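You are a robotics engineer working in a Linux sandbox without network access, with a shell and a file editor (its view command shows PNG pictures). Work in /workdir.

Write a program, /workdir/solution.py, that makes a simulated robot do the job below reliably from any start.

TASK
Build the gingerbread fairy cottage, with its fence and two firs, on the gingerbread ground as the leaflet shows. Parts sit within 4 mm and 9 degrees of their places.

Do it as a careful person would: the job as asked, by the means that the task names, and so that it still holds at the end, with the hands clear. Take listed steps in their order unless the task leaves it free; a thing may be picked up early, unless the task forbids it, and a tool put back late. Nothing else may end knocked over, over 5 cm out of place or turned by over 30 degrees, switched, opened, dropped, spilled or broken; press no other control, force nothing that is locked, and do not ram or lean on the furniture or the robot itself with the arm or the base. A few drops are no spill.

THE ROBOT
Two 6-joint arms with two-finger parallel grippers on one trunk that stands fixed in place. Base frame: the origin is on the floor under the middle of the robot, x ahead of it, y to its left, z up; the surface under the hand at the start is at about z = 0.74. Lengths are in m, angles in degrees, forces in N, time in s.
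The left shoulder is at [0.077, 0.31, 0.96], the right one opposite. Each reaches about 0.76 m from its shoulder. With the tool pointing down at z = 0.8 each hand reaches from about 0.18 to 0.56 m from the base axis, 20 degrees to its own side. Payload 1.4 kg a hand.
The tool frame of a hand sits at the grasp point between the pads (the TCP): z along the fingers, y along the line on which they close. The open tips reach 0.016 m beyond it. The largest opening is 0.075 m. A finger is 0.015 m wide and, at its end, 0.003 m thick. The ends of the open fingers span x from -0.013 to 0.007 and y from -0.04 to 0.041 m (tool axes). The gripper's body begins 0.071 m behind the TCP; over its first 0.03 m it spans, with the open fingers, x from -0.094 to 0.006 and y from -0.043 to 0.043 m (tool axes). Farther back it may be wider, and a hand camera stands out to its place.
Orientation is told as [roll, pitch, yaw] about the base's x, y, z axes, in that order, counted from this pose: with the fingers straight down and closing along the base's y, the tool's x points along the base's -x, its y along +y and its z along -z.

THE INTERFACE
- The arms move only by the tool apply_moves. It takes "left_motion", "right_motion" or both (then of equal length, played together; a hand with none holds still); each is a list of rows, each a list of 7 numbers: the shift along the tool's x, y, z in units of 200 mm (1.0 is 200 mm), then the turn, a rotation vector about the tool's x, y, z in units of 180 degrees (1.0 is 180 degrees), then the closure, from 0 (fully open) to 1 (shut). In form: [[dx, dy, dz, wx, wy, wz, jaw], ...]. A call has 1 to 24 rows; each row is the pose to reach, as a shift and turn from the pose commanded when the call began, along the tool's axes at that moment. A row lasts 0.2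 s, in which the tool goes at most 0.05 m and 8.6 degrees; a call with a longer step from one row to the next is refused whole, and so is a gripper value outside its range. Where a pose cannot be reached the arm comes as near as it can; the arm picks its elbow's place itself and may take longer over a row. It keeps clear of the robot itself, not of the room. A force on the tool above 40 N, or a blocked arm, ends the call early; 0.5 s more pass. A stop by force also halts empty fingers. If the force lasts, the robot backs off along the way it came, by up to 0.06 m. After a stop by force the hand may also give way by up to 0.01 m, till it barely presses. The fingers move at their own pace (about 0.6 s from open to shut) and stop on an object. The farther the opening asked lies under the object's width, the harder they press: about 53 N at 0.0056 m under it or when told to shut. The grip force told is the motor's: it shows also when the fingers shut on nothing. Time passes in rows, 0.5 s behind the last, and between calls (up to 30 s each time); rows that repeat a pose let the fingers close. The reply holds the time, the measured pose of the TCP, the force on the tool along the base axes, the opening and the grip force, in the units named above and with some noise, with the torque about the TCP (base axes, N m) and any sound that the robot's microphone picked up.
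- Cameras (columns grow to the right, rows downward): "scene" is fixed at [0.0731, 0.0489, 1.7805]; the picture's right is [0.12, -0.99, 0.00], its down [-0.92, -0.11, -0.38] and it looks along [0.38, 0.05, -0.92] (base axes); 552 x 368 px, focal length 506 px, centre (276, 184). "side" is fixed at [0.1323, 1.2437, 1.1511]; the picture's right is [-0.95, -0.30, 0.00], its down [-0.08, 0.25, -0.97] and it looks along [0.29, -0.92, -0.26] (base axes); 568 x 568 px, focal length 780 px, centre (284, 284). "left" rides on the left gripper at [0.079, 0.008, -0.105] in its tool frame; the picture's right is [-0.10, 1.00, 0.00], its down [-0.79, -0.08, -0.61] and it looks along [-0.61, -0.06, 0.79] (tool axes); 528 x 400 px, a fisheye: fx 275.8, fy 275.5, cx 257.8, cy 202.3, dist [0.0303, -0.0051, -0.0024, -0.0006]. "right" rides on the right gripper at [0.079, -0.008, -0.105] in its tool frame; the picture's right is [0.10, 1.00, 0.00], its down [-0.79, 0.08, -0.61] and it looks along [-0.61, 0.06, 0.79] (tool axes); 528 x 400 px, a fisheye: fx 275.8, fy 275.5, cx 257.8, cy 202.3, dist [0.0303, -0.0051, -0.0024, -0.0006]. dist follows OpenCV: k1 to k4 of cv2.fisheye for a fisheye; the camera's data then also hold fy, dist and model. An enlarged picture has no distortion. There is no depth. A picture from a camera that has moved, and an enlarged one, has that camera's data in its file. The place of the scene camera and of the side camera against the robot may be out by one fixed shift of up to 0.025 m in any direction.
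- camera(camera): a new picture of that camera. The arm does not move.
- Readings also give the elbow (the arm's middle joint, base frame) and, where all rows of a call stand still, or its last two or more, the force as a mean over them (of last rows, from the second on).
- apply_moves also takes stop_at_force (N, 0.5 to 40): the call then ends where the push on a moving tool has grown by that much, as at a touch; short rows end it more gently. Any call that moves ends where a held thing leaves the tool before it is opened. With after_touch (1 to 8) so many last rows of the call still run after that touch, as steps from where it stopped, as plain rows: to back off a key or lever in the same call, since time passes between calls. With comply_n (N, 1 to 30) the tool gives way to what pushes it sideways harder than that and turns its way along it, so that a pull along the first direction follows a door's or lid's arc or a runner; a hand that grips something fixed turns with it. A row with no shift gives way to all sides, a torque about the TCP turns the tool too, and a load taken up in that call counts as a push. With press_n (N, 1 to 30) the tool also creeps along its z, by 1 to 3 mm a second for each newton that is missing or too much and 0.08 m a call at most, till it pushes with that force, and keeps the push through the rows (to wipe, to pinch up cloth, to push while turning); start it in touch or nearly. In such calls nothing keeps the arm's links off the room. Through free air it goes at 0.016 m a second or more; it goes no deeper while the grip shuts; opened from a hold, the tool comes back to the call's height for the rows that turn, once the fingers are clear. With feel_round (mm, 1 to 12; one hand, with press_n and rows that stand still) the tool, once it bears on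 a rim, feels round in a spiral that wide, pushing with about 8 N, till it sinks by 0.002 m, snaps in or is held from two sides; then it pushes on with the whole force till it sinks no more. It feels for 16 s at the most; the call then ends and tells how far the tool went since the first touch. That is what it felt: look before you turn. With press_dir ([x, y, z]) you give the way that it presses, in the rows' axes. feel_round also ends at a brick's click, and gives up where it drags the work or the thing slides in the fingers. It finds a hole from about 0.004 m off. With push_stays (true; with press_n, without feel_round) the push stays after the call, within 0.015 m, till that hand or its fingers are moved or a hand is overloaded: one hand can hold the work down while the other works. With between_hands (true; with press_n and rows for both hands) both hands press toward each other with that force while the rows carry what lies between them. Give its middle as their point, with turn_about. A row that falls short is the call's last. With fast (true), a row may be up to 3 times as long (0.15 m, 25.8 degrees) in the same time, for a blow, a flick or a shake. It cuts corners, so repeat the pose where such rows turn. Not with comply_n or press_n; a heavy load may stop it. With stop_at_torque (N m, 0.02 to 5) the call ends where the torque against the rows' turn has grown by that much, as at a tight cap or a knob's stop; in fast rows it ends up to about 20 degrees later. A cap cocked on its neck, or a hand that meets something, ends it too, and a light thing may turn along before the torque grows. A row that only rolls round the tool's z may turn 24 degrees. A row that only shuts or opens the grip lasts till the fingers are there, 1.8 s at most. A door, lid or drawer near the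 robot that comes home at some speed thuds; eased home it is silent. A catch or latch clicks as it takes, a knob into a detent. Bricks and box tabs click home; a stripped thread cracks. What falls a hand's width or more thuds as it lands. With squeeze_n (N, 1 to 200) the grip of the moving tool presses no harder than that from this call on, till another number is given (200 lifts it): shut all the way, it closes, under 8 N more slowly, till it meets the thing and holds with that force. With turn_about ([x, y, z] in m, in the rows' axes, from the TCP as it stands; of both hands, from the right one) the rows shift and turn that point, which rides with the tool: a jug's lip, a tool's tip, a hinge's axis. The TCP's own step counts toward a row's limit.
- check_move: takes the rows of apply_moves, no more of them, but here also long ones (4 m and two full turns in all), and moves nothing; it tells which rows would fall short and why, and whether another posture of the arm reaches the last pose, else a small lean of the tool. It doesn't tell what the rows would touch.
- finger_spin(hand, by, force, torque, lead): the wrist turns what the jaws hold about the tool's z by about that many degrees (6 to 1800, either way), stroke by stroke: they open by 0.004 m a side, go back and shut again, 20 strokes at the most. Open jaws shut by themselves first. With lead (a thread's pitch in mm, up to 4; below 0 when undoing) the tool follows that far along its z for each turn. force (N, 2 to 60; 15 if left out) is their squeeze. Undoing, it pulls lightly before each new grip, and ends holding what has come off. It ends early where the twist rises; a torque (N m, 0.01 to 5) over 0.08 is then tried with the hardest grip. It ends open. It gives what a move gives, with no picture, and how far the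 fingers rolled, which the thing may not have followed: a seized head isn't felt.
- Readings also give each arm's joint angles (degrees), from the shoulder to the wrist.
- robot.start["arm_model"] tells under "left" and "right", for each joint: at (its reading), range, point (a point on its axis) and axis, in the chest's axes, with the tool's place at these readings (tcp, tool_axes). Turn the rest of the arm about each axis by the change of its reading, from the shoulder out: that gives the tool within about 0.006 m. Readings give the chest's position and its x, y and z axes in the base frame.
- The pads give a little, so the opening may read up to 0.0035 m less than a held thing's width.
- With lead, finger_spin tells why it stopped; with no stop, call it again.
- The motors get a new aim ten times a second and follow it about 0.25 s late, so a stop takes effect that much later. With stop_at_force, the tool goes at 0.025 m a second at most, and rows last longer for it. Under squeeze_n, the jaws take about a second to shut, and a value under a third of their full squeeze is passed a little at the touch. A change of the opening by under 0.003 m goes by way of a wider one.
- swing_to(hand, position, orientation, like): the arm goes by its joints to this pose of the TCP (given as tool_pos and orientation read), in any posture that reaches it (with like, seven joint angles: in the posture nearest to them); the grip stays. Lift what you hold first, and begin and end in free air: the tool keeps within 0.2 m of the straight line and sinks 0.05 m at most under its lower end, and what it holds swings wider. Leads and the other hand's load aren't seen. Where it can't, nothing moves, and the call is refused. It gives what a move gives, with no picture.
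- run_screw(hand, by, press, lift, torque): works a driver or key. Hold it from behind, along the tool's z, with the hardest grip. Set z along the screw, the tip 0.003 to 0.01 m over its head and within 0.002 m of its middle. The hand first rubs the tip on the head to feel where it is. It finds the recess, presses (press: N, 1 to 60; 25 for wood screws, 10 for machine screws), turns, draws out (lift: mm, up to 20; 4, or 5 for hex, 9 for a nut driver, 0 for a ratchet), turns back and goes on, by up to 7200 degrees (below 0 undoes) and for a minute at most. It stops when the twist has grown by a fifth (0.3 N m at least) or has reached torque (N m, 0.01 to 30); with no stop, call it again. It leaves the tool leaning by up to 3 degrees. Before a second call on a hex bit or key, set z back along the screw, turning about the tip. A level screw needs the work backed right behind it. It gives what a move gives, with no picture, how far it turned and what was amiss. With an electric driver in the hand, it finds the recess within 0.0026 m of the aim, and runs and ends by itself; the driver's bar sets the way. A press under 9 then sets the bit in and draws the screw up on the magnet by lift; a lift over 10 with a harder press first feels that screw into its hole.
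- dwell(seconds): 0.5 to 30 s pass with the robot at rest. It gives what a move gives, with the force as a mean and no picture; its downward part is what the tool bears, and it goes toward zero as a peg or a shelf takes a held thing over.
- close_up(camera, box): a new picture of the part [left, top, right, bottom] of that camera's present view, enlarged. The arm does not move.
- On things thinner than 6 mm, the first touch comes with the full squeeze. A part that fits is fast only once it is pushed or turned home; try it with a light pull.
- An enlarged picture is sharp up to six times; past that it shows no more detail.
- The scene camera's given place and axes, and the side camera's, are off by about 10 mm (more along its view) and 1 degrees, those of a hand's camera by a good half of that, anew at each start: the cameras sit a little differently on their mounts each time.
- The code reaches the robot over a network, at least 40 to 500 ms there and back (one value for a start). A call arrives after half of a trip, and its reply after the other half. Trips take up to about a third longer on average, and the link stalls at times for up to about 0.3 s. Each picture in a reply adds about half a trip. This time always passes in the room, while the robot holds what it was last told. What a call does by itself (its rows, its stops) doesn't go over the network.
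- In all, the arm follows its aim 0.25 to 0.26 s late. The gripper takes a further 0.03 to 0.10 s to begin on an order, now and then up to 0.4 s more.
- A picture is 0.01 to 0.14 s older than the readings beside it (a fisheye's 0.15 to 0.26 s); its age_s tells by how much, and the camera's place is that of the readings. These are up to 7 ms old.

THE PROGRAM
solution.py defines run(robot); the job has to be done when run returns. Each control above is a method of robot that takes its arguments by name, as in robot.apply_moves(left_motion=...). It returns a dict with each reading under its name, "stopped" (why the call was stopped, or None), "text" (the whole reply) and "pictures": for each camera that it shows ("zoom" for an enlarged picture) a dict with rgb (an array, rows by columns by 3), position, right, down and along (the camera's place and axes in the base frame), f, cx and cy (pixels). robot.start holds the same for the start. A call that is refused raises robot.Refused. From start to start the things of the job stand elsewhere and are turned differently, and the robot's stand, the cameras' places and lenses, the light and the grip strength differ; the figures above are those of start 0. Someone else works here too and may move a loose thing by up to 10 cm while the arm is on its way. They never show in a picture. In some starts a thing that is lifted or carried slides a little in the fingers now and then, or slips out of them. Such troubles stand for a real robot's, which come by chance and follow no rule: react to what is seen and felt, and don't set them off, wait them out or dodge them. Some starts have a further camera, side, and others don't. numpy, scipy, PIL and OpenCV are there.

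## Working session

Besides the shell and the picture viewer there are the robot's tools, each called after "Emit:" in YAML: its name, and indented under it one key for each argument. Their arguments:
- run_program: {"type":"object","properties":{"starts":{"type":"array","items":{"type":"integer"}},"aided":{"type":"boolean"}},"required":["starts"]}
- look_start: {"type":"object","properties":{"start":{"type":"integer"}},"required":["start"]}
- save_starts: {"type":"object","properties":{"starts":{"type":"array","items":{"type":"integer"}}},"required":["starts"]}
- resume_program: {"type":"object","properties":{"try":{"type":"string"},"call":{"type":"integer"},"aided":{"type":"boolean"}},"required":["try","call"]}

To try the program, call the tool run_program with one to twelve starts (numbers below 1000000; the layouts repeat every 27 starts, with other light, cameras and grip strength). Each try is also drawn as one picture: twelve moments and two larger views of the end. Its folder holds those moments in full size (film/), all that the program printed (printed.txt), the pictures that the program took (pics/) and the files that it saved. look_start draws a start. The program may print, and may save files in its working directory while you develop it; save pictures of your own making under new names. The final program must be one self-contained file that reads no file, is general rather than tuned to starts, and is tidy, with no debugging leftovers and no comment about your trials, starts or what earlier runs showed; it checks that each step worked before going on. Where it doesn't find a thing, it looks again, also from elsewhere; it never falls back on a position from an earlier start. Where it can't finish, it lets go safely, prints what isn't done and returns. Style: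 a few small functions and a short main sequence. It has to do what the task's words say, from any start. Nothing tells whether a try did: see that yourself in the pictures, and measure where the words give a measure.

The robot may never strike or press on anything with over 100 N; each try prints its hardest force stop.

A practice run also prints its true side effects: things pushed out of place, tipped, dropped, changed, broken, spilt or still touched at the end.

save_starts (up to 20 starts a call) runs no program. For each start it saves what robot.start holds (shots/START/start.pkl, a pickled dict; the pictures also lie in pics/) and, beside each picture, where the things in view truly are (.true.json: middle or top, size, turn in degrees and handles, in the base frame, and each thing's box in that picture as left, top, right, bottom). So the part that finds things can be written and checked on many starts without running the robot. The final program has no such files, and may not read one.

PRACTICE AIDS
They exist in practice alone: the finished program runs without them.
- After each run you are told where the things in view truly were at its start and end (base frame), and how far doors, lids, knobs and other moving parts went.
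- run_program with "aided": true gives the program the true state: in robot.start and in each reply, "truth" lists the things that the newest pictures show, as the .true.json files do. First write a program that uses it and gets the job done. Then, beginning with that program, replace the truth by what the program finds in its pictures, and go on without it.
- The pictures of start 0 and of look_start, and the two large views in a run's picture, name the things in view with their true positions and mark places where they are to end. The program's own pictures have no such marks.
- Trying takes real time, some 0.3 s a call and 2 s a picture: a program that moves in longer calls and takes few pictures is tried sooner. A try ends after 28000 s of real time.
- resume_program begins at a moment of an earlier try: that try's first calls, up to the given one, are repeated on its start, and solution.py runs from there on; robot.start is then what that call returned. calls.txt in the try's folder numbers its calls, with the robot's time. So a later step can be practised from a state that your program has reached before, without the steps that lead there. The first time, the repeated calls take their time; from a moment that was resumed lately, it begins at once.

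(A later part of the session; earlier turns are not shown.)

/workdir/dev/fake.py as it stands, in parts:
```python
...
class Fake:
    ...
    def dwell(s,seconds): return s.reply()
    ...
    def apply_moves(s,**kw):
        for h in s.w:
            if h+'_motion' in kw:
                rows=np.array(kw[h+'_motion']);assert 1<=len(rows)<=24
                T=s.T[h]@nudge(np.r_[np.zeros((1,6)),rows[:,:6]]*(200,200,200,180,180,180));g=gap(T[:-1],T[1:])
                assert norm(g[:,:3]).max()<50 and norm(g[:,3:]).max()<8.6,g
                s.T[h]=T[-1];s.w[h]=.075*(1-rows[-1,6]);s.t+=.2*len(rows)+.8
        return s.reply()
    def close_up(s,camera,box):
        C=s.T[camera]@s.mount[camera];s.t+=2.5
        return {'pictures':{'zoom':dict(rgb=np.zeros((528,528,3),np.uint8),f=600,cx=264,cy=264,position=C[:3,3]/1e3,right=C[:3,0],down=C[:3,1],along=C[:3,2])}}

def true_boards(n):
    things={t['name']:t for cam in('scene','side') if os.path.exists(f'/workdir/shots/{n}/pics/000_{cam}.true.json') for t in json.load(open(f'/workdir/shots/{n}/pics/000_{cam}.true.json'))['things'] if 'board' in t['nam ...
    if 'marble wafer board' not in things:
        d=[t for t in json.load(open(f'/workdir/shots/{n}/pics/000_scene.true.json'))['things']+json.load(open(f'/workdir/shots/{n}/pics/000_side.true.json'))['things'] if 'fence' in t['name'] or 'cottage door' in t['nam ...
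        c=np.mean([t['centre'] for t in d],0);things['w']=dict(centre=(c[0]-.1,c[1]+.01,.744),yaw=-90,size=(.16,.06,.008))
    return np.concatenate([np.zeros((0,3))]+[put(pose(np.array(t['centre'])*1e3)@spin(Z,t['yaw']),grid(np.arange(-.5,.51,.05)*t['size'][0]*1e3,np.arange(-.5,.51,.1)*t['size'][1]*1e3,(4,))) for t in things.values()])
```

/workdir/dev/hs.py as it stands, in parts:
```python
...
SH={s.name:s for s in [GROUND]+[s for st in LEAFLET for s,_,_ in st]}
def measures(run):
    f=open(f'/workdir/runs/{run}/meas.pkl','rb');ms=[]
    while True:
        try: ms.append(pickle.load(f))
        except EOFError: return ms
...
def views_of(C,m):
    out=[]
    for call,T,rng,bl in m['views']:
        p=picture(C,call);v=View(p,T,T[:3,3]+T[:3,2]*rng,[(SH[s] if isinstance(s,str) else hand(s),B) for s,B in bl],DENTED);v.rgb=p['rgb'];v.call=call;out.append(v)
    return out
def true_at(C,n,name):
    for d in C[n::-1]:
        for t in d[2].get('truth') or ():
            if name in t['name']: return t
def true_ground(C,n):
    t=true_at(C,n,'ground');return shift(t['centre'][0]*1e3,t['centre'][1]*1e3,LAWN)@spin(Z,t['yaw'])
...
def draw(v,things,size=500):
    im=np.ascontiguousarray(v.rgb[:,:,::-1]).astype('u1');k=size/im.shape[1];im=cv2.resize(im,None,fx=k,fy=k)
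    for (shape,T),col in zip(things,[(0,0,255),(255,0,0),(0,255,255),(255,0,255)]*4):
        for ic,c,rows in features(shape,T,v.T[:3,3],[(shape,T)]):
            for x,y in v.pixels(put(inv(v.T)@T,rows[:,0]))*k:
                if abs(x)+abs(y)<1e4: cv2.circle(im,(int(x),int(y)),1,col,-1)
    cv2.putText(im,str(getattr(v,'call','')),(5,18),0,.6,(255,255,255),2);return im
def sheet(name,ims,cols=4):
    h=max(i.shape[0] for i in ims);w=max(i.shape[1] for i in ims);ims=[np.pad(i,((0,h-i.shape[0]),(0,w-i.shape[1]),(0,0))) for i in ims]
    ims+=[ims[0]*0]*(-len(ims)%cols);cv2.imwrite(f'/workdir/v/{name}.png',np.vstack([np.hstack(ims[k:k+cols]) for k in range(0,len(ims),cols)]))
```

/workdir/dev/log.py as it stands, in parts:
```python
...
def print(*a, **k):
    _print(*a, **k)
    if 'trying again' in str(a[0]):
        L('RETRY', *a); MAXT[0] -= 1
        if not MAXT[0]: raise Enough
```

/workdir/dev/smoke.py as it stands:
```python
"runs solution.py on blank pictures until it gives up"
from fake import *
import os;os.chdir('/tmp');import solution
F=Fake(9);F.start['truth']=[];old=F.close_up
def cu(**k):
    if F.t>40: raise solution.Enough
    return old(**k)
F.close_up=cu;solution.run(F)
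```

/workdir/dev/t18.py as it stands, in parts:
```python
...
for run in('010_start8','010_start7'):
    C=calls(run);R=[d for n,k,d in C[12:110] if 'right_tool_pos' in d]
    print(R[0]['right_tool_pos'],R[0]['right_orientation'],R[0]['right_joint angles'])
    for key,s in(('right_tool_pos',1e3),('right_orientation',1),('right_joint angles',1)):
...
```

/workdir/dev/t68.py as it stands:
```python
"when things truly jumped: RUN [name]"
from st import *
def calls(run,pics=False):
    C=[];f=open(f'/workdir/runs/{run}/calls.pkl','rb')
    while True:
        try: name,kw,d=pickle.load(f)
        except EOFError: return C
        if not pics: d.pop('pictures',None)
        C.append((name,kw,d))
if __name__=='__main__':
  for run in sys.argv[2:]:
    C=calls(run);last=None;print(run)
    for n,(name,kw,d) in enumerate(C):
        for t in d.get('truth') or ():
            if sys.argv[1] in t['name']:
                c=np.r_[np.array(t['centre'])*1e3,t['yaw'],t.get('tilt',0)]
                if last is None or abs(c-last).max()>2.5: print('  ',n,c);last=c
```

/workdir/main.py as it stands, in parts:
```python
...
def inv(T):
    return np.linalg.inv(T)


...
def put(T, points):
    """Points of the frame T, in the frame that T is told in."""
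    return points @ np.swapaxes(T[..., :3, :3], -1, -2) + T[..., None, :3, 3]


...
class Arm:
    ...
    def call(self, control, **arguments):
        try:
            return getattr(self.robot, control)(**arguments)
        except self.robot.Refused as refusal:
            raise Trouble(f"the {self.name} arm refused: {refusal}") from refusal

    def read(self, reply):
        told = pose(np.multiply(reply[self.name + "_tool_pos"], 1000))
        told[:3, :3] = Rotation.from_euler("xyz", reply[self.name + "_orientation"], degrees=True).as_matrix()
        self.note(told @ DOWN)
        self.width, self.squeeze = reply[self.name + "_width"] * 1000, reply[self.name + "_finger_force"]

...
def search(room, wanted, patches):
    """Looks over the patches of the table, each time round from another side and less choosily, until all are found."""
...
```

```bash
cd /workdir && ./lg 029_start27 "built fence" 165 | grep -v "pose " | head -64
```

```text
 299 721 STATE built fence
 301 724 measure True [301] door [0.55] moved [8.9 -6.3 -0.8 0.3 4.1 0.3]
 301 724 plan door right w7 tips [7.8 33.7 0.] z [-0.53 -0.85 0.] cost 9.2;
 304 735 measure False [301, 304] door [0.15 0.05] moved [0 0 0 0 0 0.]
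 304 735 approach TROUBLE the door is no longer where it was
 304 735 carry_in TROUBLE the door is no longer where it was
 304 735 RETRY the door is no longer where it was; trying again
 306 742 measure True [306] ground [0.81] moved [2.9 -0.3 -0.1 0 -0.1 -0.3]
 308 745 measure True [308] door [0.83] moved [-7.4 10.6 6.4 0.3 -6.8 0.2]
 308 745 plan door right w7 tips [7.8 33.7 0.] z [-0.53 -0.85 0.] cost 9.4;
 311 754 measure True [308, 311] door [0.82 0.67] moved [0.4 2 -2.5 -0.1 0.7 -0.5]
 314 760 stroke passed 2.6 sq 19.0/0 tool [0.8 0.6 2.6 -0.3 0 -0.1] F [3.3, 0.0, 0.1]
 315 763 clasp 7 -> 5.3 6.7
 320 772 measure True [319, 320] door [0.55 0.51] moved [1.3 1.4 0 -0.2 0.6 -1.1] ground [0.61 0.53] moved [-2.8 1 -0.3 0 0 0.2]
 322 777 stroke passed 3.4 sq 5.3/8 load [0.2 -3.4 0.4 0 0.1 -0.] F [-0.7, -0.9, 2.9]
 323 778 start_in True [-0.8 9.9 -1 0.1 0 -3.6] F [-0.6, -0.2, 1.4]
 326 785 push_home False [-4.4 5.3 -0.5 0.2 0.2 -1.1] F [-1.3, -3.0, 7.2]
 329 787 measure True [328, 329] door [0.45 0.51] moved [0.5 4 -0.5 0.3 -2.5 -3.6] ground [0.53 0.63] moved [0.1 0.6 -0.4 0 0 0.1]
 331 791 stroke passed 2.2 sq 5.2/7 load [-0.7 -2.2 -0.4 0 0 -0.2] F [-0.3, -0.8, 2.5]
 332 792 start_in False [-2.1 10.7 -1 0.1 0 -3.9] F [-0.3, -0.8, 2.6]
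 335 794 measure True [334, 335] door [0.54 0.47] moved [0 0.8 0.3 -0.1 1.1 0.7] ground [0.48 0.63] moved [1 -0.4 0.5 0 0 -0.1]
 337 799 stroke passed 2.0 sq 5.2/7 load [0.2 -2 0.3 -0.2 0 -0.1] F [-0.9, -0.7, 2.7]
 338 800 start_in False [-1.3 10.7 0.8 0.1 0.1 -4.] F [0.0, 0.7, 1.9]
 341 802 measure True [340, 341] door [0.48 0.48] moved [-0.2 0.3 -0.1 0 -0.1 -1.1] ground [0.59 0.6] moved [-0.9 0.4 -0.2 0 0 -0.]
 343 807 stroke passed 1.5 sq 5.2/8 load [-0.5 -1.5 -0.6 0.1 0 -0.2] F [-0.3, -2.0, 1.3]
 344 808 start_in False [-1.9 11.3 -1.7 0.2 -0.1 -3.9] F [0.3, 0.2, 1.4]
 347 810 measure True [346, 347] door [0.53 0.47] moved [-0.2 -0.1 0.1 -0.1 0.1 -0.6] ground [0.52 0.61] moved [0.7 -0.2 0 0 0 0.1]
 349 814 stroke passed 0.7 sq 5.2/8 load [-1.1 -0.7 -0.6 0.1 -0.2 -0.1] F [-1.1, -0.8, 2.9]
 350 816 start_in False [-1.6 11.2 -1.1 0.2 -0.2 -3.9] F [-0.2, 0.0, 2.4]
 353 817 measure True [352, 353] door [0.52 0.48] moved [-0.1 0 -0.2 0 0.2 -0.5] ground [0.51 0.61] moved [-0.4 0.4 0 0 0 -0.]
 355 822 stroke passed -0.1 sq 5.2/7 load [-1.2 0.1 -1.2 0.3 0 -0.3] F [-1.4, -1.7, 3.0]
 356 823 start_in False [-0.8 11.6 0.1 0.4 -0.1 -3.9] F [-0.6, -0.5, 1.6]
 359 825 measure True [358, 359] door [0.48 0.48] moved [0 0.6 0.3 -0.1 0.7 0.6] ground [0.48 0.6] moved [0.5 -0.2 0.1 0 0 0.]
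 361 830 stroke passed 2.4 sq 5.2/7 load [2.7 -2.4 1.3 -0.3 0 0.3] F [0.0, -1.0, 1.1]
 362 831 start_in True [0.7 9.6 -0.6 -0.2 0 -3.6] F [-1.4, -0.9, 3.4]
 365 838 push_home False [-9.4 12.3 -5 0.8 0 -2.2] F [-2.9, -5.3, 7.8]
 366 840 carry_in TROUBLE the door does not go in
 366 840 RETRY the door does not go in; trying again
 368 842 measure True [368] ground [0.78] moved [2.1 0.6 0.3 -0.1 0 0.4]
 368 842 plan door right w7 tips [6.1 24.6 0.] z [-0.45 -0.89 0.] cost 24.1; left w30 tips [0 14.3 -1.1] z [0 0.26 -0.97] cost 17.3; right w7 tips [0.1 29.1 0.] z [-
 368 842 plan door 
 368 842 plan door left w7 tips [6 32.5 0.] z [0 -1 0.] cost 7.8;
 368 842 plan door right w7 tips [6.1 24.6 0.] z [-0.45 -0.89 0.] cost 17.9; left w30 tips [0 13.8 0.3] z [0 0.5 -0.87] cost 12.7; right w7 tips [-1.9 32.6 0.] z [0.
 368 842 plan door left w7 tips [-1.9 32.6 0.] z [0.14 -0.99 0.] cost 24.2; right w30 tips [0 13.8 0.3] z [0 0.5 -0.87] cost 15.4; left w7 tips [6 32.5 0.] z [0 -1 0
 373 886 measure True [373, 371] door [0.75 0.48] moved [-1.1 -0.8 0.4 0.3 0.9 -0.5]
 376 893 measure True [373, 371, 376] door [0.65 0.61 0.69] moved [0.4 -1.3 0.3 -1 0.1 1.]
 379 899 stroke passed 1.6 sq 41.5/0 tool [-0.3 0.4 1.6 0.2 -0.2 -0.2] F [0.2, 1.5, 0.5]
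 380 902 clasp 30 -> 29.9 6.6
 384 908 let_go right 50
 389 919 measure True [389, 387] door [0.78 0.89] moved [0.9 1.9 0.7 0.4 -2.6 -0.1]
 391 925 measure True [389, 387, 391] door [0.78 0.88 0.39] moved [0.1 -0.3 -0.8 0.1 -0.1 0.1]
 394 930 stroke passed 1.2 sq 19.0/0 tool [1.2 -1.2 1.2 0 0.3 0.1] F [-0.4, -1.2, -0.3]
 395 934 clasp 7 -> 5.5 5.1
 401 942 measure True [401] ground [0.81] moved [-0.1 0.5 1.5 0.1 0 -0.3]
 401 942 plan door right w7 tips [0 27.4 0.] z [-0.74 -0.67 0.] cost 18.0;
 401 942 plan door 
 401 942 plan door left w7 tips [6 32.5 0.] z [0 -1 0.] cost 6.2;
 401 942 plan door right w7 tips [0 27.4 0.] z [-0.74 -0.67 0.] cost 17.7; left w30 tips [0 14.3 -1.1] z [0 0.26 -0.97] cost 12.5; right w7 tips [1.9 32.6 0.] z [-0.
 401 942 plan door left w7 tips [-1.9 32.6 0.] z [0.14 -0.99 0.] cost 22.5; right w30 tips [0 13.8 0.3] z [0 0.5 -0.87] cost 13.7; left w7 tips [-6 32.5 0.] z [0 -1 
 406 983 measure False [405, 406] door [0 0.04] moved [0 0 0 0 0 0.] ground [0.56 0.58] moved [0 0 0 0 0 -0.]
 408 987 measure False [408, 405, 406] door [0 0 0.02] moved [0 0 0 0 0 0.] ground [0.58 0.53 0.56] moved [0 0 0 0 0 -0.]
 410 993 measure True [410, 408, 405, 406] door [0.53 0.15 0.08 0.64] moved [-0.3 3.6 -0.4 -0.2 0.5 0.4] ground [0.41 0.56 0.54 0.55] moved [-3.1 -1.1 -1 0 0 -0.3]
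 412 998 stroke passed 1.4 sq 4.4/4 load [-2 -1.4 2.1 -0.4 0 -0.5] F [-0.5, -0.4, 3.0]
 413 999 start_in False [-2.9 12.1 1.4 0.1 0.4 -4.5] F [-0.4, 0.8, 1.1]
```

```bash
cd /workdir/dev && cat > t72.py <<'EOF'
"overlay sheet: RUN name cols size call..."
from hs import *
run=sys.argv[1];C=calls(run,True);ms={m['n']:m for m in measures(run)};ims=[]
for n in map(int,sys.argv[5:]):
    m=ms[n];V=views_of(C,m)
    for v in V[-2:]: ims.append(draw(v,[(SH[s],T) for s,T in zip(m['names'],m['after'])],int(sys.argv[4])))
sheet(sys.argv[2],ims,int(sys.argv[3]))
EOF
python3 t72.py 029_start27 d27 2 700 320 329; python3 - <<'EOF'
from hs import *
C=calls('029_start27')
for n in range(320,332):
    t=true_at(C,n,'cottage door');g=true_ground(C,n);c=put(inv(g),np.array([t['centre']])*1e3)[0]
    print(n,C[n][0],c-(-76,-41,17),t['yaw'],t['tilt'],C[n][2].get('right_tool_pos'),C[n][2].get('right_orientation'),C[n][2].get('right_contact_force'),[k for k in C[n][2] if 'reach' in k])
EOF
```

```text
320 close_up [ 2.1 -0.5 29. ] -101.0 1 None None None []
321 apply_moves [-0.2  1.2 23. ] -101.0 3 [0.2729, 0.0372, 0.8281] [-2.7, -38.4, 80.1] [1.2, 1.8, 1.1] []
322 apply_moves [-1.2  1.  11. ] -101.0 3 [0.2733, 0.0366, 0.8158] [-2.9, -38.6, 80.3] [-0.7, -0.9, 2.9] []
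323 apply_moves [-1.2  1.  11. ] -101.0 3 [0.2745, 0.0356, 0.8162] [-3.0, -38.7, 80.2] [-0.6, -0.2, 1.4] []
324 apply_moves [-0.6  3.1 11. ] -101.0 3 [0.2746, 0.0406, 0.8125] [-2.8, -36.1, 80.2] [-0.4, -1.8, 6.1] []
325 apply_moves [ 0.2  4.3 11. ] -101.0 3 [0.2755, 0.042, 0.8126] [-3.1, -36.1, 80.5] [-1.5, -1.8, 5.2] []
326 apply_moves [ 0.2  4.3 11. ] -101.0 4 [0.2749, 0.0416, 0.8119] [-3.0, -36.2, 80.4] [-1.3, -3.0, 7.2] []
327 apply_moves [-2.  -0.2 27. ] -101.0 2 [0.2729, 0.0372, 0.8294] [-2.4, -34.8, 80.0] [0.8, 0.8, -0.8] []
328 close_up [-2.  -0.2 27. ] -101.0 2 None None None []
329 close_up [-2.  -0.2 27. ] -101.0 2 None None None []
330 apply_moves [-2.6  2.8 23. ] -99.0 2 [0.2741, 0.0398, 0.8254] [-2.7, -35.1, 82.5] [1.2, 3.0, -0.6] []
331 apply_moves [-0.4  2.1 11. ] -99.0 2 [0.2751, 0.0394, 0.8127] [-2.7, -35.0, 82.6] [-0.3, -0.8, 2.5] []
```

View /workdir/v/d27.png

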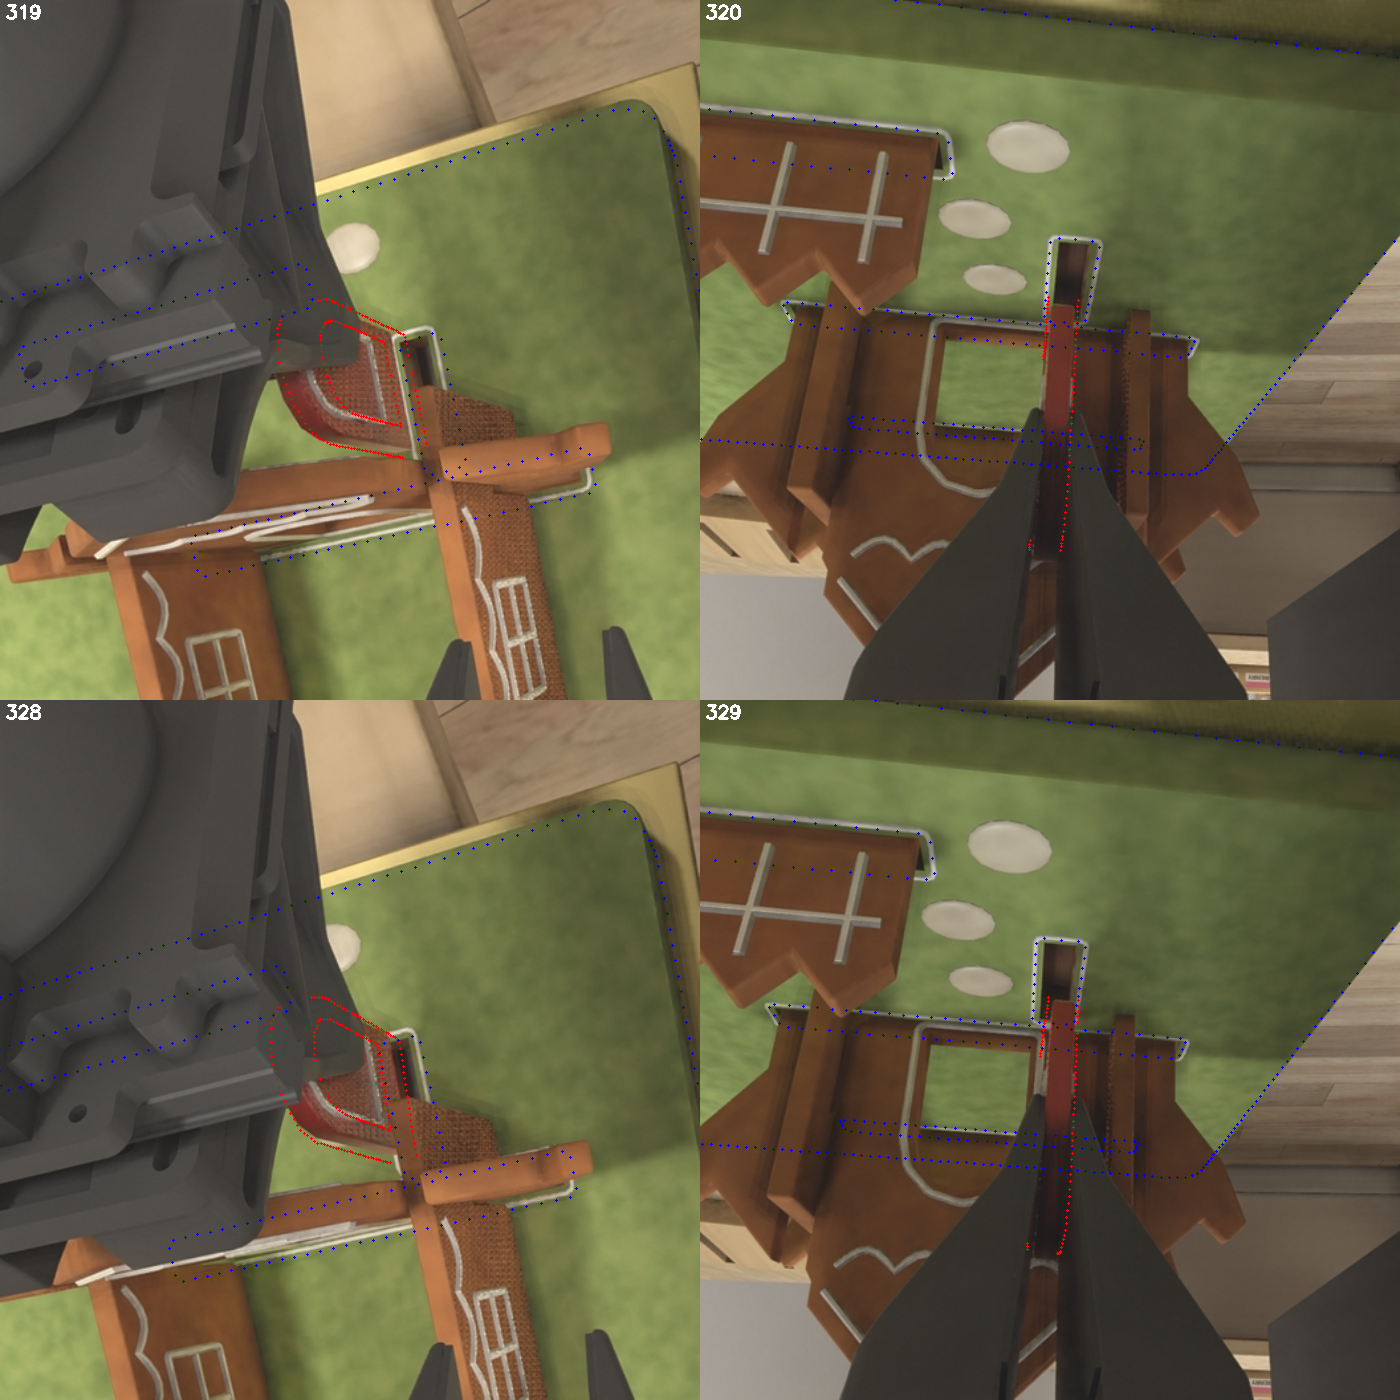

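```bash
cd /workdir/dev && cat > t73.py <<'EOF'
"dab histories per part"
import sys,re,glob,collections
H=collections.defaultdict(list)
for run in sys.argv[1:]:
  for f in sorted(glob.glob(f'/workdir/runs/{run}*/log.txt')):
    part=None;h='';w=''
    for l in open(f):
        m=re.search(r'measure \w+ \[[^\]]*\] ([a-z ]+) \[.*ground',l)
        if m: 
            if m.group(1)!=part and h: H[part].append(w+':'+h);h=''
            part=m.group(1)
        m=re.search(r'stroke passed.* sq *([\d.]+)/.*load',l)
        if m and not h: w=f.split('start')[1].split('/')[0]+'w'+m.group(1).split('.')[0]
        if 'start_in False' in l: h+='s'
        if 'push_home False' in l: h+='P'
        if 'lay_on False' in l: h+='l'
        if 'push_home True' in l or 'lay_on True' in l: h+='+'
        if re.search(r'STATE built',l) and h: H[part].append(w+':'+h);h=''
    if h: H[part].append(w+':'+h)
for k,v in H.items(): print(k,' '.join(v))
EOF
python3 t73.py 026 029
```

```text
doorway gable 10w67:+ 13w68:+ 2w68:sssssss+ 3w68:sssssssssssss++ 34w67:P+ 4w68:+ 6w69:+ 8w67:+ 27w30:ss+ 30w30:ssssssssssssssPPsssssss+ 31w30:+ 34w30:ssssssssssssss 35w29:+ 40w29:+
window gable 10w69:ssssssssssssssssssssssssss+++ 13w67:sssss 2w67:+ 3w68:sssssssssssss+ 34w69:sssssss++ 4w68:ssssssssssss+ 6w68:+ 8w67:+ 27w29:+ 30w30:sssssss 31w30:+ 35w30:+ 40w30:+
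wall 10w6:+ 10w5:+ 2w6:+ 2w5:P+ 3w5:+ 3w6:+ 34w5:+ 34w6:+ 4w6:+ 6w5:+ 6w6:+ 8w5:P+ 8w5:+ 27w6:+ 27w5:+ 31w5:+ 31w5:+ 35w5:s+ 35w5:P+ 40w6:+ 40w6:+
fence 10w3:+ 2w5:ss+ 3w5:+ 34w6:+ 6w6:+ 8w6:+ 27w5:+ 31w6:+ 35w5:+ 40w6:s+
door 10w6:ss+ 2w28:++ 3w5:Psssssss+ 6w28:++ 8w4:+ 27w5:PsssssPsss++ 31w6:Ps+ 35w28:+s+ 40w6:+
roof 2w5:+ 2w17:+ 3w17:+ 3w16:+ 6w6:+ 6w17:+ 8w17:+ 8w17:+ 31w17:+ 31w17:+ 35w17:+ 35w17:+ 40w17:+ 40w17:+
ridge roll 2w9:+ 3w9:+ 6w9:+ 8w9:++++ 31w10:l+ 40w8:+
forked fir half 2w38:+ 2w38:+ 3w38:ss+ 3w37:+ 6w38:+ 6w37:+ 8w37:+ 8w37:+ 40w38:+ 40w37:s+
pointed fir half 3w6:++ 3w5:+ 6w37:+ 6w37:+ 8w37:+ 8w38:ssss+ 40w37:P+ 40w37:+
```

```bash
cd /workdir && ./lg 029_start35 "built roof" 150 | grep -v "pose " | sed -n '14,48p'; cd dev; python3 - <<'EOF'
from hs import *
import re
for run in ('029_start35','029_start40','029_start31'):
    C=calls(run);L=open(f'/workdir/runs/{run}/log.txt').read().split('\n')
    ns=[int(l.split()[0]) for l in L if 'clasp 13' in l][:3]
    for n in ns:
        out=[]
        for k in range(n-22,n+1):
            name,kw,d=C[k]
            if 'squeeze_n' in kw:
                h=[x for x in kw if 'motion' in x][0][:-7];t=true_at(C,k,'roll')
                out.append(f"{75*(1-kw[h+'_motion'][-1][6]):.1f}>{d[h+'_width']*1e3:.1f}/{d[h+'_finger_force']:.0f}"+('S' if d['stopped'] else ''))
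        print(run,n,*out,t['size'])
EOF
```

```text
 468 1012 lay_on True [1.4 0 -0.4 -0.1 -0.2 -0.3] F [1.7, -0.6, 2.2]
 470 1012 measure True [469, 470] roof [0.59 0.68] moved [0.1 0 0.3 -0.1 0.5 -0.2] ground [0.55 0.7] moved [0.8 -0.7 0 0 0 -0.2]
 470 1012 seated roof True [0.7 0.7 0.5 -0.2 0.1 -0.2]
 470 1012 seated roof True [0.7 0.7 0.5 -0.2 0.1 -0.2]
 474 1018 let_go left 24
 476 1018 measure True [475, 476] roof [0.67 0.7] moved [-0.5 1.1 1.3 0.2 -0.3 0.2] ground [0.54 0.71] moved [-1.7 1.1 0.8 0 0 0.2]
 476 1018 seated roof True [0.9 1 0.1 -0.1 -0.2 -0.2]
 476 1018 TRUE door[1 0 0.]t0 wind[1 0 0.]t0 door[0 0 0.]t0 fenc[0 0 0.]t0 wall[2 -1 0.]t0 wall[1 -1 0.]t0 roof[-2 1 1.]t45 roof[2 2 1.]t45
 476 1018 STATE built roof
 480 1026 measure True [480, 478] roof [0.63 0.68] moved [0.4 0.1 0.3 -0.2 0 -0.1] ground [0.63 0.81] moved [-0.2 -0.2 0.3 0 0 -0.2]
 480 1026 seated roof True [1.2 0.9 0.1 -0.2 -0.1 -0.2]
 480 1026 seated roof True [1.2 0.9 0.1 -0.2 -0.1 -0.2]
 480 1026 STATE checked roof
 482 1031 measure True [482] ridge roll [0.71] moved [-1.8 0.6 0.6 -0.6 -0.3 0.1]
 482 1031 plan ridge roll left w13 tips [-0.6 -2.5 0.7] z [-0.22 -0.94 0.26] cost 3.9;
 485 1039 measure True [482, 485] ridge roll [0.71 0.74] moved [2.7 -1.6 0.1 -0.1 0.1 -0.]
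 488 1044 stroke passed 1.8 sq 24.3/0 tool [-1 0.2 1.8 -0.4 0 0.1] F [-0.4, 2.1, -0.2]
 502 1072 clasp 13 -> 16.7 0.0
 506 1078 let_go left 50
 506 1078 carry_in TROUBLE the fingers missed the ridge roll
 506 1078 RETRY the fingers missed the ridge roll; trying again
 508 1082 measure True [508] ground [0.73] moved [0.4 -2.2 -0.8 -0.2 -0.1 0.3]
 510 1085 measure True [510] ridge roll [0.82] moved [0.7 -1.3 1.5 -0.5 0 0.]
 510 1085 plan ridge roll left w13 tips [-0.6 -2.5 0.7] z [-0.22 -0.94 0.26] cost 4.0;
 513 1094 measure True [510, 513] ridge roll [0.83 0.75] moved [-1 0.4 -0.8 0.3 0.1 -0.]
 516 1099 stroke passed 1.8 sq 24.5/0 tool [-0.7 -0.6 1.8 0 -0.2 -0.1] F [-0.3, -0.9, 0.4]
 530 1126 clasp 13 -> 17.2 0.1
 534 1132 let_go left 50
 534 1132 carry_in TROUBLE the fingers missed the ridge roll
 534 1132 RETRY the fingers missed the ridge roll; trying again
 536 1135 measure True [536] ground [0.62] moved [-1 3.5 -0.1 0.1 0.1 -0.2]
 538 1141 measure True [538] ridge roll [0.8] moved [2.3 -0.1 -3.5 2 1.1 -0.3]
 538 1141 plan ridge roll left w13 tips [0 -2.6 0.7] z [0 -0.97 0.26] cost 3.6;
 541 1150 measure True [538, 541] ridge roll [0.82 0.81] moved [-1.1 1.7 1.5 -1.2 -1.1 0.3]
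 544 1156 stroke passed 2.0 sq 24.9/0 tool [-0.3 -0.4 2 -0.2 -0.1 -0.1] F [-0.4, -0.6, 1.1]
029_start35 102 12.2>12.3/0 11.8>12.1/0 11.3>11.2/0 10.9>11.3/0 10.4>10.4/0 10.0>10.1/0 9.5>9.9/0 [0.013, 0.12, 0.013]
029_start35 127 12.2>11.6/0 11.8>12.6/0 11.3>12.8/0 10.9>11.2/0 10.4>11.3/0 10.0>10.0/0 9.5>10.4/0 [0.013, 0.12, 0.013]
029_start35 152 12.2>12.1/0 11.8>11.6/0 11.3>11.6/0 10.9>10.3/0 10.4>10.1/0 10.0>10.1/0 9.5>10.1/0 [0.013, 0.12, 0.013]
029_start40 103 12.2>12.2/1 11.8>11.6/1 11.3>11.1/3 [0.013, 0.12, 0.013]
029_start40 402 12.2>12.7/1 11.8>13.5/0 11.3>11.6/2 10.9>11.3/1 10.4>10.8/1 10.0>9.6/1 9.5>10.5/0 [0.013, 0.12, 0.013]
029_start40 430 12.2>11.6/0 11.8>11.5/0 11.3>10.5/0 10.9>10.7/0 10.4>10.1/0 10.0>10.8/0 9.5>10.7/0 [0.013, 0.12, 0.013]
029_start31 137 12.2>12.1/1 11.8>11.4/2 11.3>10.9/0 10.9>11.3/0 10.4>11.2/0 10.0>10.8/0 9.5>10.7/0 [0.013, 0.12, 0.013]
029_start31 238 12.2>11.4/0 11.8>10.8/0 11.3>10.6/0 10.9>11.5/0 10.4>10.6/2 [0.013, 0.12, 0.013]
029_start31 551 12.2>12.6/0 11.8>11.4/2 11.3>10.8/3 [0.013, 0.12, 0.013]
```

```bash
cd /workdir && cat dev/exp26.py; cat dev/resume.py; ls runs | tail -22 | tr '\n' ' '; for f in runs/028*/printed.txt; do echo $f; head -c 900 $f; done; grep -n "clasp 13" runs/026*/log.txt | cut -c1-90; ./lg 029_start40 "pull" | grep -v "plan [^r]" | head -12
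```

```text
MAXT[0] = 99
def bring_near(room): pass
def assemble(room):
    def close(arm, pre, op, sq, rows=8):
        stop = ''
        if pre: arm.opening = pre; arm.play([arm.aim] * 2, squeeze_n=200)
        arm.opening = op
        try: arm.play([arm.aim] * rows, squeeze_n=sq)
        except Trouble as e: stop = 'STOP'
        a = f'{arm.width:.1f}/{arm.squeeze:.1f}{stop}'
        return a
    def z(room, arm, part):
        snap(room, arm, part.centre, 70)
        return min(SPY.truth, key=lambda t: norm(np.array(t['centre']) * 1e3 - part.centre))['centre'][2] * 1e3
    def trial(part, ways, variants, wide, rise):
        try:
            views = locate(room, part)
            hold = cheapest(holds(room, part, part.T, 10 * Z, ways), part); arm = hold.arm
            room.park(room.other(arm))
            approach(room, arm, hold.grip, part, views)
        except Trouble as e: return L('EXP', part.shape.name, e)
        T = arm.tool(arm.aim); out = ''
        try:
            for k, v in enumerate(variants):
                out += f' {v}:' * (k == 0 or v != variants[k - 1]) + ' ' + close(arm, *v)
                if k == len(variants) - 1 or v != variants[k + 1]:
                    z0 = z(room, arm, part); arm.slide(shift(z=rise) @ T, pace=0.25, rest=2); out += f' up{z(room, arm, part) - z0:.0f}'; arm.slide(T, pace=0.25, rest=2)
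                arm.opening = wide; arm.play([arm.aim] * 2, squeeze_n=200)
        except Trouble as e: out += str(e)
        L('EXP', part.shape.name[:4], arm.name[0], out)
        arm.jaws(hold.grip.opening); arm.slide(T @ pose(hold.grip.out * 45))
    roll = next(p for p in room.parts if p.shape is ROLL)
    trial(roll, grips(ROLL), [v for v in [(14.5, 11.2, 200), (14, 10.6, 200), (13.5, 10, 200), (0, 0, 1, 14), (0, 0, 2, 12)] for _ in range(2)], 18, 10)
    V = [(9.2, 6, 200), (8.7, 5.5, 200), (0, 0, 1, 14), (0, 0, 2, 12), (8.3, 5, 200), (9, 0, 1, 10)]
    for k, n in enumerate((2, 4, 5, 9, 3, 10)):
        part = room.parts[n]
        trial(part, [g for g in grips(part.shape) if g.width == 7], [V[k]] * 3 + [V[0]] + [V[(k + 1) % 6]] * 2 + [V[0]], 19, 7)
_s = pickle.load(open(f'/workdir/runs/{RESUME[0]}/state{RESUME[1]}.pkl', 'rb'))
_first = pickle.load(open(f'/workdir/runs/{RESUME[0]}/calls.pkl', 'rb'))[2]
_init2 = Room.__init__
def _init3(self, robot):
    robot.n = RESUME[1]
    robot.start = {**_first, **robot.start, 'truth': _first.get('truth'), 'pictures': {n: a['lens'] for n, a in zip(('left', 'right'), _s['arms'])}}
    _init2(self, robot); restore(self, _s)
Room.__init__ = _init3
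def learn_arms(room, lead): pass
def glimpse(robot): pass
if _s['parts'][0]['T'] is not None:
    def survey(room): pass
if _s['parts'][0]['place'] is not None:
    def allot(room): pass
    def bring_near(room): pass
    for _p in _s['parts']:
        _p['place'] = next(pl for st in LEAFLET for _, pl, _ in st if np.allclose(pl, _p['place']))
025_start34 026_start10 026_start13 026_start2 026_start3 026_start34 026_start4 026_start6 026_start8 027_start13 027_start35 027_start38 027_start6 028_start6 029_start27 029_start29 029_start30 029_start31 029_start34 029_start35 029_start37 029_start40 runs/028_start6/printed.txt
fast ('11.5/0.0(1.0s)', '11.5', '11.5') ('11.4/0.0(0.8s)', '11.4', '11.4') ('11.3/0.1(1.0s)', '11.3', '11.3') ('11.5/0.0(0.8s)', '11.5', '11.5')
3mm ('11.3/0.0(1.4s)', '11.3') ('11.1/0.1(1.3s)', '11.1') ('11.1/0.1(0.8s)', '11.1') ('11.6/0.0(0.8s)', '11.6')
ramp still ('11.2/0.0(5.3s)', '11.2') ('11.8/0.0(5.2s)', '11.8') ('11.6/0.1(4.6s)', '11.6') ('11.3/0.0(5.2s)', '11.3')
ramp shift ('11.4/0.0(5.7s)', '11.4') ('11.0/0.2(5.4s)', '11.0') ('11.8/0.0(5.2s)', '11.8') ('10.8/0.0(5.1s)', '10.8')
ramp shift2 ('12.1/0.0(4.7s)', '12.1') ('11.9/0.0(5.0s)', '11.9') ('11.5/0.0(4.6s)', '11.5') ('11.9/0.1(4.9s)', '11.9')
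steps still 14.0/0.1(1.0s) 14.0/0.1(1.0s) 12.7/0.0(1.5s) 12.7/0.0(1.1s) 11.3/0.1(1.5s) 11.3/0.1(1.0s) 10.2/0.0(1.5s)
steps shift 14.1/0.1(1.0s) 13.0/0.1(1.2s) 13.0/0.1(1.0s) 12.1/0.1(1.6s) 12.1/0.1(1.0s) 12.1/0.1(1.0s) 11.0/0.1(1.2s)
steps shift2 13.8/0.1(1.0s) 12.4/0.0(1.6s) 12.4/0.0runs/026_start13/log.txt:56: 100    277 cpu 113   clasp 13 -> 10.2 1.1
runs/026_start13/log.txt:63: 116    339 cpu 147   clasp 13 -> 9.8 1.0
runs/026_start13/log.txt:70: 129    397 cpu 179   clasp 13 -> 10.3 0.2
runs/026_start13/log.txt:80: 146    458 cpu 203   clasp 13 -> 9.3 2.5
runs/026_start2/log.txt:52:  93    235 cpu 107   clasp 13 -> 10.2 6.0
runs/026_start2/log.txt:345: 571   1260 cpu 346   clasp 13 -> 9.7 6.3
runs/026_start2/log.txt:357: 594   1344 cpu 391   clasp 13 -> 9.2 5.0
runs/026_start3/log.txt:402: 708   1564 cpu 347   clasp 13 -> 9.7 8.3
runs/026_start4/log.txt:55: 118    333 cpu 125   clasp 13 -> 10.4 5.5
runs/026_start6/log.txt:233: 358    773 cpu 210   clasp 13 -> 9.8 6.1
runs/026_start8/log.txt:54:  99    285 cpu 115   clasp 13 -> 9.4 2.6
runs/026_start8/log.txt:236: 389    939 cpu 216   clasp 13 -> 9.5 7.4
runs/026_start8/log.txt:262: 428   1056 cpu 268   clasp 13 -> 10.0 3.8
runs/026_start8/log.txt:287: 472   1164 cpu 300   clasp 13 -> 10.1 0.1
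runs/026_start8/log.txt:298: 489   1200 cpu 305   clasp 13 -> 9.4 1.6
 90 231 pull [-132.4 -40 0.] [517.4 92.5] -90
 92 263 measure True [92] ridge roll [0.79] moved [1.2 1.3 -2.9 1.1 -0.3 -0.]
 95 271 measure True [92, 95] ridge roll [0.79 0.79] moved [2.1 0.6 3.1 0.9 -0.4 -0.]
 98 277 stroke passed 0.6 sq 25.4/0 tool [0.7 -0.3 0.6 0.1 0.2 -0.1] F [0.4, 0.9, 1.2]
 103 289 clasp 13 -> 11.1 2.7
 110 306 let_go right 50
 112 308 measure True [112] ground [0.75] moved [-0.7 0.6 0.2 -0.1 -0.1 -0.1]
 115 316 measure True [112, 115] ground [0.77 0.76] moved [-1.3 -2.6 -1.2 0 0.3 -0.]
 118 322 stroke passed 1.4 sq 75.1/0 tool [0.8 0.4 1.4 0 0.2 0.1] F [0.2, -0.4, 1.9]
 123 336 towed ground [-132.4 -40 0.] [385.9 50 752.9] [array([0.1, 0.4, 0 , 0 , 0.2, 0.2]), array([0.2, 0.4, -0.1, 0 , -0.1, 0.])]
 125 339 measure True [125] ground [0.77] moved [-11.8 8.5 1 -0.4 -0.1 -0.2]
 125 339 pull [0 0 0.] [394.5 61.7] -90
```

```bash
cd /workdir && grep -h "EXP" runs/027*/log.txt | cut -c18-330 | grep -i "ridg"; grep -h "EXP" runs/027_start35/log.txt | cut -c18-300 | grep -v ridg | head -7; grep -h "EXP" runs/028*/log.txt | cut -c1-300 | head
```

```text
69 EXP ridge roll the ridge roll is no longer where it was
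66 EXP ridg r  (14.5, 11.2, 200): 11.6/1.7 11.5/1.5STOP up8 (14, 10.6, 200): 10.9/3.2 11.0/1.0 up0 (13.5, 10, 200): 10.3/0.0 10.1/0.1 up0 (0, 0, 1, 14): 7.3/38.9 7.5/43.1 up4 (0, 0, 2, 12): 7.2/37.7 8.1/6.0 up4the right arm was stopped: stopped in row 4 (right hand): the held thing left the tool; the commanded p
69 EXP ridg r  (14.5, 11.2, 200): 10.7/0.1 10.7/0.0 up0 (14, 10.6, 200): 10.7/0.4 11.0/0.1 up0 (13.5, 10, 200): 9.2/1.0 10.2/0.2 up1 (0, 0, 1, 14): 0.1/45.4 0.1/0.1 up0 (0, 0, 2, 12): 0.3/45.5 0.0/0.0 up0
65 EXP ridg r  (14.5, 11.2, 200): 11.5/2.5STOP 11.3/1.6 up7 (14, 10.6, 200): 10.9/3.3 10.5/1.8STOP up7 (13.5, 10, 200): 9.8/3.9STOP 9.1/1.3STOP up8 (0, 0, 1, 14): 10.0/2.4 6.4/5.3 up9 (0, 0, 2, 12): 6.2/5.4 7.3/1.5 up8
78 EXP wall l  (9.2, 6, 200): 6.3/0.0 6.6/0.1 6.2/0.1 5.1/1.5 up3 (8.7, 5.5, 200): 5.3/0.7 5.5/1.3 up3 (9.2, 6, 200): 5.5/0.0 up2
82 EXP fenc r  (8.7, 5.5, 200): 5.5/0.0STOP 5.2/4.0 5.4/2.4 up2 (9.2, 6, 200): 5.4/1.4 up1 (0, 0, 1, 14): 4.0/5.2 4.0/5.7 up5 (9.2, 6, 200): 5.5/0.0 up0
89 EXP door r  (0, 0, 1, 14): 5.1/5.2 4.6/5.9 4.4/5.8 up5 (9.2, 6, 200): 6.1/0.0 up0 (0, 0, 2, 12): 3.9/20.7 4.7/6.4 up2 (9.2, 6, 200): 6.3/0.1 up0
93 EXP fork r  (0, 0, 2, 12): 5.3/6.1 5.3/6.9 5.5/6.4 up3 (9.2, 6, 200): 6.8/0.1 up0 (8.3, 5, 200): 5.8/0.0 5.3/0.1 up0 (9.2, 6, 200): 5.7/0.1 up0
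95 EXP wall l  (8.3, 5, 200): 5.0/2.5STOP 5.6/0.7 5.2/5.7 up1 (9.2, 6, 200): 6.5/0.0 up0 (9, 0, 1, 10): 5.2/5.8 5.3/5.9 up6 (9.2, 6, 200): 6.1/0.3 up2
97 EXP fork r  (9, 0, 1, 10): 4.0/5.5 3.6/20.3 3.8/5.6 up6 (9.2, 6, 200): 4.8/0.0 6.2/0.0 6.6/0.1 6.4/0.0 up0grep: runs/028*/log.txt: No such file or directory
```

```bash
cd /workdir/dev; cat > t74.py <<'EOF'
from hs import *
import re
for run in sys.argv[1:]:
    C=calls(run);L=open(f'/workdir/runs/{run}/log.txt').read().split('\n');print(run,{k for c in C for k in c[2] if 'sound' in k or 'hear' in k},{k for c in C for t in c[2].get('truth') or () if 'roll' in t['name'] for k in t})
    for n in [int(l.split()[0]) for l in L if 'clasp 13' in l]:
        out=[];k=n
        while C[k][0]=='apply_moves' and (k==n or 'squeeze_n' in C[k][1] or 'squeeze_n' in C[k-1][1]): k-=1
        for k in range(k,n+1):
            name,kw,d=C[k]
            if 'squeeze_n' in kw:
                h=[x for x in kw if 'motion' in x][0][:-7]
                out.append(f"{d[h+'_width']*1e3:.1f}/{d[h+'_finger_force']:.1f}"+('S' if d['stopped'] else ''))
        t=true_at(C,n,'roll') or {'centre':[0,0,0]};print(' ',n,*out,t['centre'][2],t.get('tilt'))
EOF
python3 t74.py 029_start{35,31,40}; grep -l broken ../runs/02[456]*/*.txt; grep -i -h "sound" ../runs/029_start35/calls.txt | head -3
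```

```text
029_start35 set() {'foot_top_z', 'size', 'tilt', 'name', 'centre', 'yaw'}
  102 12.3/0.5 12.1/0.1 11.2/0.1 11.3/0.0 10.4/0.0 10.1/0.0 9.9/0.0 0.761 18
  127 11.6/0.0 12.6/0.0 12.8/0.0 11.2/0.1 11.3/0.0 10.0/0.1 10.4/0.1 0.761 18
  152 12.1/0.1 11.6/0.1 11.6/0.1 10.3/0.1 10.1/0.0 10.1/0.1 10.1/0.1 0.761 18
  177 12.3/0.0 12.9/0.0 11.5/0.0 11.2/0.0 10.2/0.0 11.5/0.0 9.9/0.0 0.761 18
  502 12.2/0.1 11.3/0.1 10.6/0.0 10.7/0.2 8.9/0.0 8.5/0.0 9.9/0.1 0.761 18
  530 12.8/0.2 11.8/0.0 11.7/0.0 10.0/0.1 10.2/0.0 11.0/0.1 10.1/0.0 0.761 18
  564 9.6/0.1 0.758 62
  599 11.6/0.3 11.3/0.1 11.5/0.5 10.7/0.5 10.6/1.1 10.4/0.1 11.2/0.1 0.752 123
029_start31 set() {'foot_top_z', 'size', 'tilt', 'name', 'centre', 'yaw'}
  137 12.1/0.7 11.4/2.0 10.9/0.1 11.3/0.0 11.2/0.0 10.8/0.0 10.7/0.1 0.746 11
  238 11.4/0.1 10.8/0.0 10.6/0.0 11.5/0.1 10.6/2.4 0.744 87
  551 12.6/0.3 11.4/1.5 10.8/2.6 0.744 100
  611 11.9/0.3 13.2/0.1 10.8/0.1 10.2/1.1 10.4/0.0 8.3/1.9 10.2/0.3 0.885 147
  640 12.6/0.1 11.4/0.8 11.4/0.1 10.4/1.0 10.3/0.7 9.5/1.3 9.7/0.4 0.885 146
  668 12.0/0.3 11.6/0.3 11.0/1.3 10.0/0.6 9.4/0.2 10.9/0.5 13.0/2.5 0.886 161
  698 12.2/0.8 11.6/0.3 11.1/0.1 9.6/0.5 9.6/0.4 10.7/0.0 9.8/0.1 0.885 149
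  718 11.8/0.6 13.1/1.6 12.5/2.7 0.886 160
  748 12.5/1.0 13.2/0.1 11.2/0.1 10.0/0.1 10.3/0.0 10.2/0.0 10.4/0.1 0.886 155
  777 12.7/1.1 12.7/1.1 11.6/0.0 10.8/0.2 9.5/0.2 9.7/0.3 9.2/0.1 0.885 148
029_start40 set() {'foot_top_z', 'size', 'tilt', 'name', 'centre', 'yaw'}
  103 12.2/1.1 11.6/1.3 11.1/2.7 0.747 9
  402 12.7/0.7 13.5/0.0 11.6/1.7 11.3/0.7 10.8/1.2 9.6/0.6 10.5/0.0 0.746 11
  430 11.6/0.2 11.5/0.0 10.5/0.0 10.7/0.1 10.1/0.1 10.8/0.1 10.7/0.1 0.746 11
  457 12.4/0.0 12.3/0.1 11.6/0.6 11.6/0.2 10.3/1.3 10.1/0.3 8.8/3.1 0.747 13
```

```bash
cd /workdir && ./lg 029_start35 "pull" | grep -v "plan [^r]" | head -8; sed -n '86,93p' runs/029_start35/calls.txt | cut -c1-150; cat build.sh mk.sh; cat > dev/exp27.py <<'EOF'
import pickle
def run(robot):
    def go(op, rows, **k):
        r = robot.apply_moves(right_motion=[[0, 0, 0, 0, 0, 0, 1 - o / 75] for o in (op if isinstance(op, list) else [op] * rows)], **k)
        return f"{r['right_width'] * 1e3:.1f}/{r['right_finger_force']:.1f}" + ('S' if r['stopped'] else '')
    def dw(t):
        r = robot.dwell(seconds=t); return f"{r['right_width'] * 1e3:.1f}/{r['right_finger_force']:.1f}"
    def pic():
        r = robot.close_up(camera='right', box=[198, 130, 338, 270])
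        return [(t['centre'], t['size'], t['tilt']) for t in r['truth'] if 'roll' in t['name']]
    print(pic())
    print(go(10.3, 10, squeeze_n=7), dw(1), dw(5), pic())
    print(go(17, 3), pic())
    for o in 12.2, 11.2, 10.3:
        print(o, go(o, 10, squeeze_n=7), go(17, 3))
    print(pic())
EOF
cp dev/exp27.py solution.py
```

```text
 80 179 pull [-66.5 -60 0.] [476.5 68.1] -93
 82 211 measure True [82] ridge roll [0.84] moved [-3.6 3.1 -1.6 0.4 -0.2 0.1]
 85 215 measure True [82, 85] ridge roll [0.84 0.84] moved [1.5 0.7 0.2 0.1 0.1 -0.]
 88 221 stroke passed 1.2 sq 25.2/0 tool [0.9 -0.2 1.2 0.1 -0.1 0.] F [-0.9, -0.5, 0.5]
 102 248 clasp 13 -> 17.2 0.0
 106 253 let_go right 50
 106 253 RETRY the fingers missed the ridge roll; trying again
 106 253 pull [-66.5 -60 0.] [476.5 68.1] -93
86 216.8 s apply_moves
87 218.0 s apply_moves
88 221.0 s apply_moves
89 224.3 s apply_moves
90 225.1 s apply_moves
91 228.0 s apply_moves
92 229.1 s apply_moves
93 231.9 s apply_moves
#!/bin/bash
# build.sh [dev appendix...] : main.py = src/*.py ; solution.py = main.py (+ appendix)
cd /workdir; cat src/*.py > main.py
if [ "$1" = none ]; then exit; fi
cat main.py $@ > solution.py
#!/bin/bash
cd /workdir; ./build.sh dev/rec.py dev/log.py "$@"; cd dev; python3 smoke.py 2>&1 | tail -5
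```

Emit:
resume_program:
  try: "029_start35"
  call: 88
  aided: true

```text
start 35: the program ran to its end; ended at 245 s after 14 calls; force stops 0; side effects: none; picture: runs/030_start35/film.png
truly, at the start (base frame, m): gingerbread ground middle [0.476, 0.065, 0.751], turned -93.0 degrees; doorway gable middle [0.515, 0.381, 0.811], turned -100.0 degrees; window gable middle [0.564, 0.373, 0.811], turned -100.0 degrees; cottage door middle [0.476, -0.213, 0.775], turned -100.0 degrees; cottage fence middle [0.46, -0.308, 0.771], turned -100.0 degrees; cottage wall middle [0.412, 0.399, 0.776], turned -100.0 degrees; forked fir half middle [0.524, -0.231, 0.788], turned -100.0 degrees; pointed fir half middle [0.573, -0.239, 0.792], turned -100.0 degrees; cottage wall middle [0.461, 0.391, 0.776], turned -100.0 degrees; forked fir half middle [0.506, -0.333, 0.788], turned -100.0 degrees; pointed fir half middle [0.555, -0.342, 0.792], turned -100.0 degrees; cottage roof middle [0.284, 0.369, 0.76], turned -155.0 degrees; cottage roof middle [0.255, 0.217, 0.76], turned -176.0 degrees; wafer ridge roll middle [0.289, -0.143, 0.761], turned -78.0 degrees; moss brownie middle [0.338, -0.48, 0.758], turned -90.0 degrees; marble roof board middle [0.284, 0.331, 0.744], turned -91.0 degrees
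truly, at the end (base frame, m): gingerbread ground middle [0.476, 0.065, 0.751], turned -93.0 degrees; doorway gable middle [0.515, 0.381, 0.811], turned -100.0 degrees; window gable middle [0.564, 0.373, 0.811], turned -100.0 degrees; cottage door middle [0.476, -0.213, 0.775], turned -100.0 degrees; cottage fence middle [0.46, -0.308, 0.771], turned -100.0 degrees; cottage wall middle [0.412, 0.399, 0.776], turned -100.0 degrees; forked fir half middle [0.524, -0.231, 0.788], turned -100.0 degrees; pointed fir half middle [0.573, -0.239, 0.792], turned -100.0 degrees; cottage wall middle [0.461, 0.391, 0.776], turned -100.0 degrees; forked fir half middle [0.506, -0.333, 0.788], turned -100.0 degrees; pointed fir half middle [0.555, -0.342, 0.792], turned -100.0 degrees; cottage roof middle [0.284, 0.369, 0.76], turned -155.0 degrees; cottage roof middle [0.255, 0.217, 0.76], turned -176.0 degrees; wafer ridge roll middle [0.289, -0.144, 0.761], turned -78.0 degrees; marble wafer board middle [0.282, -0.192, 0.748], turned -79.0 degrees; fir drying rack middle [0.515, -0.282, 0.749], turned -100.0 degrees
[([0.289, -0.143, 0.761], [0.013, 0.12, 0.013], 19)]
10.2/6.2 10.2/6.0 10.2/6.3 [([0.289, -0.144, 0.761], [0.013, 0.12, 0.013], 19)]
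17.0/0.0 [([0.289, -0.144, 0.761], [0.013, 0.12, 0.013], 19)]
12.2 12.9/0.1 16.9/0.0
11.2 11.6/1.4 17.6/0.0
10.3 11.9/5.9S 17.0/0.1
[([0.289, -0.144, 0.761], [0.013, 0.12, 0.013], 19)]
```

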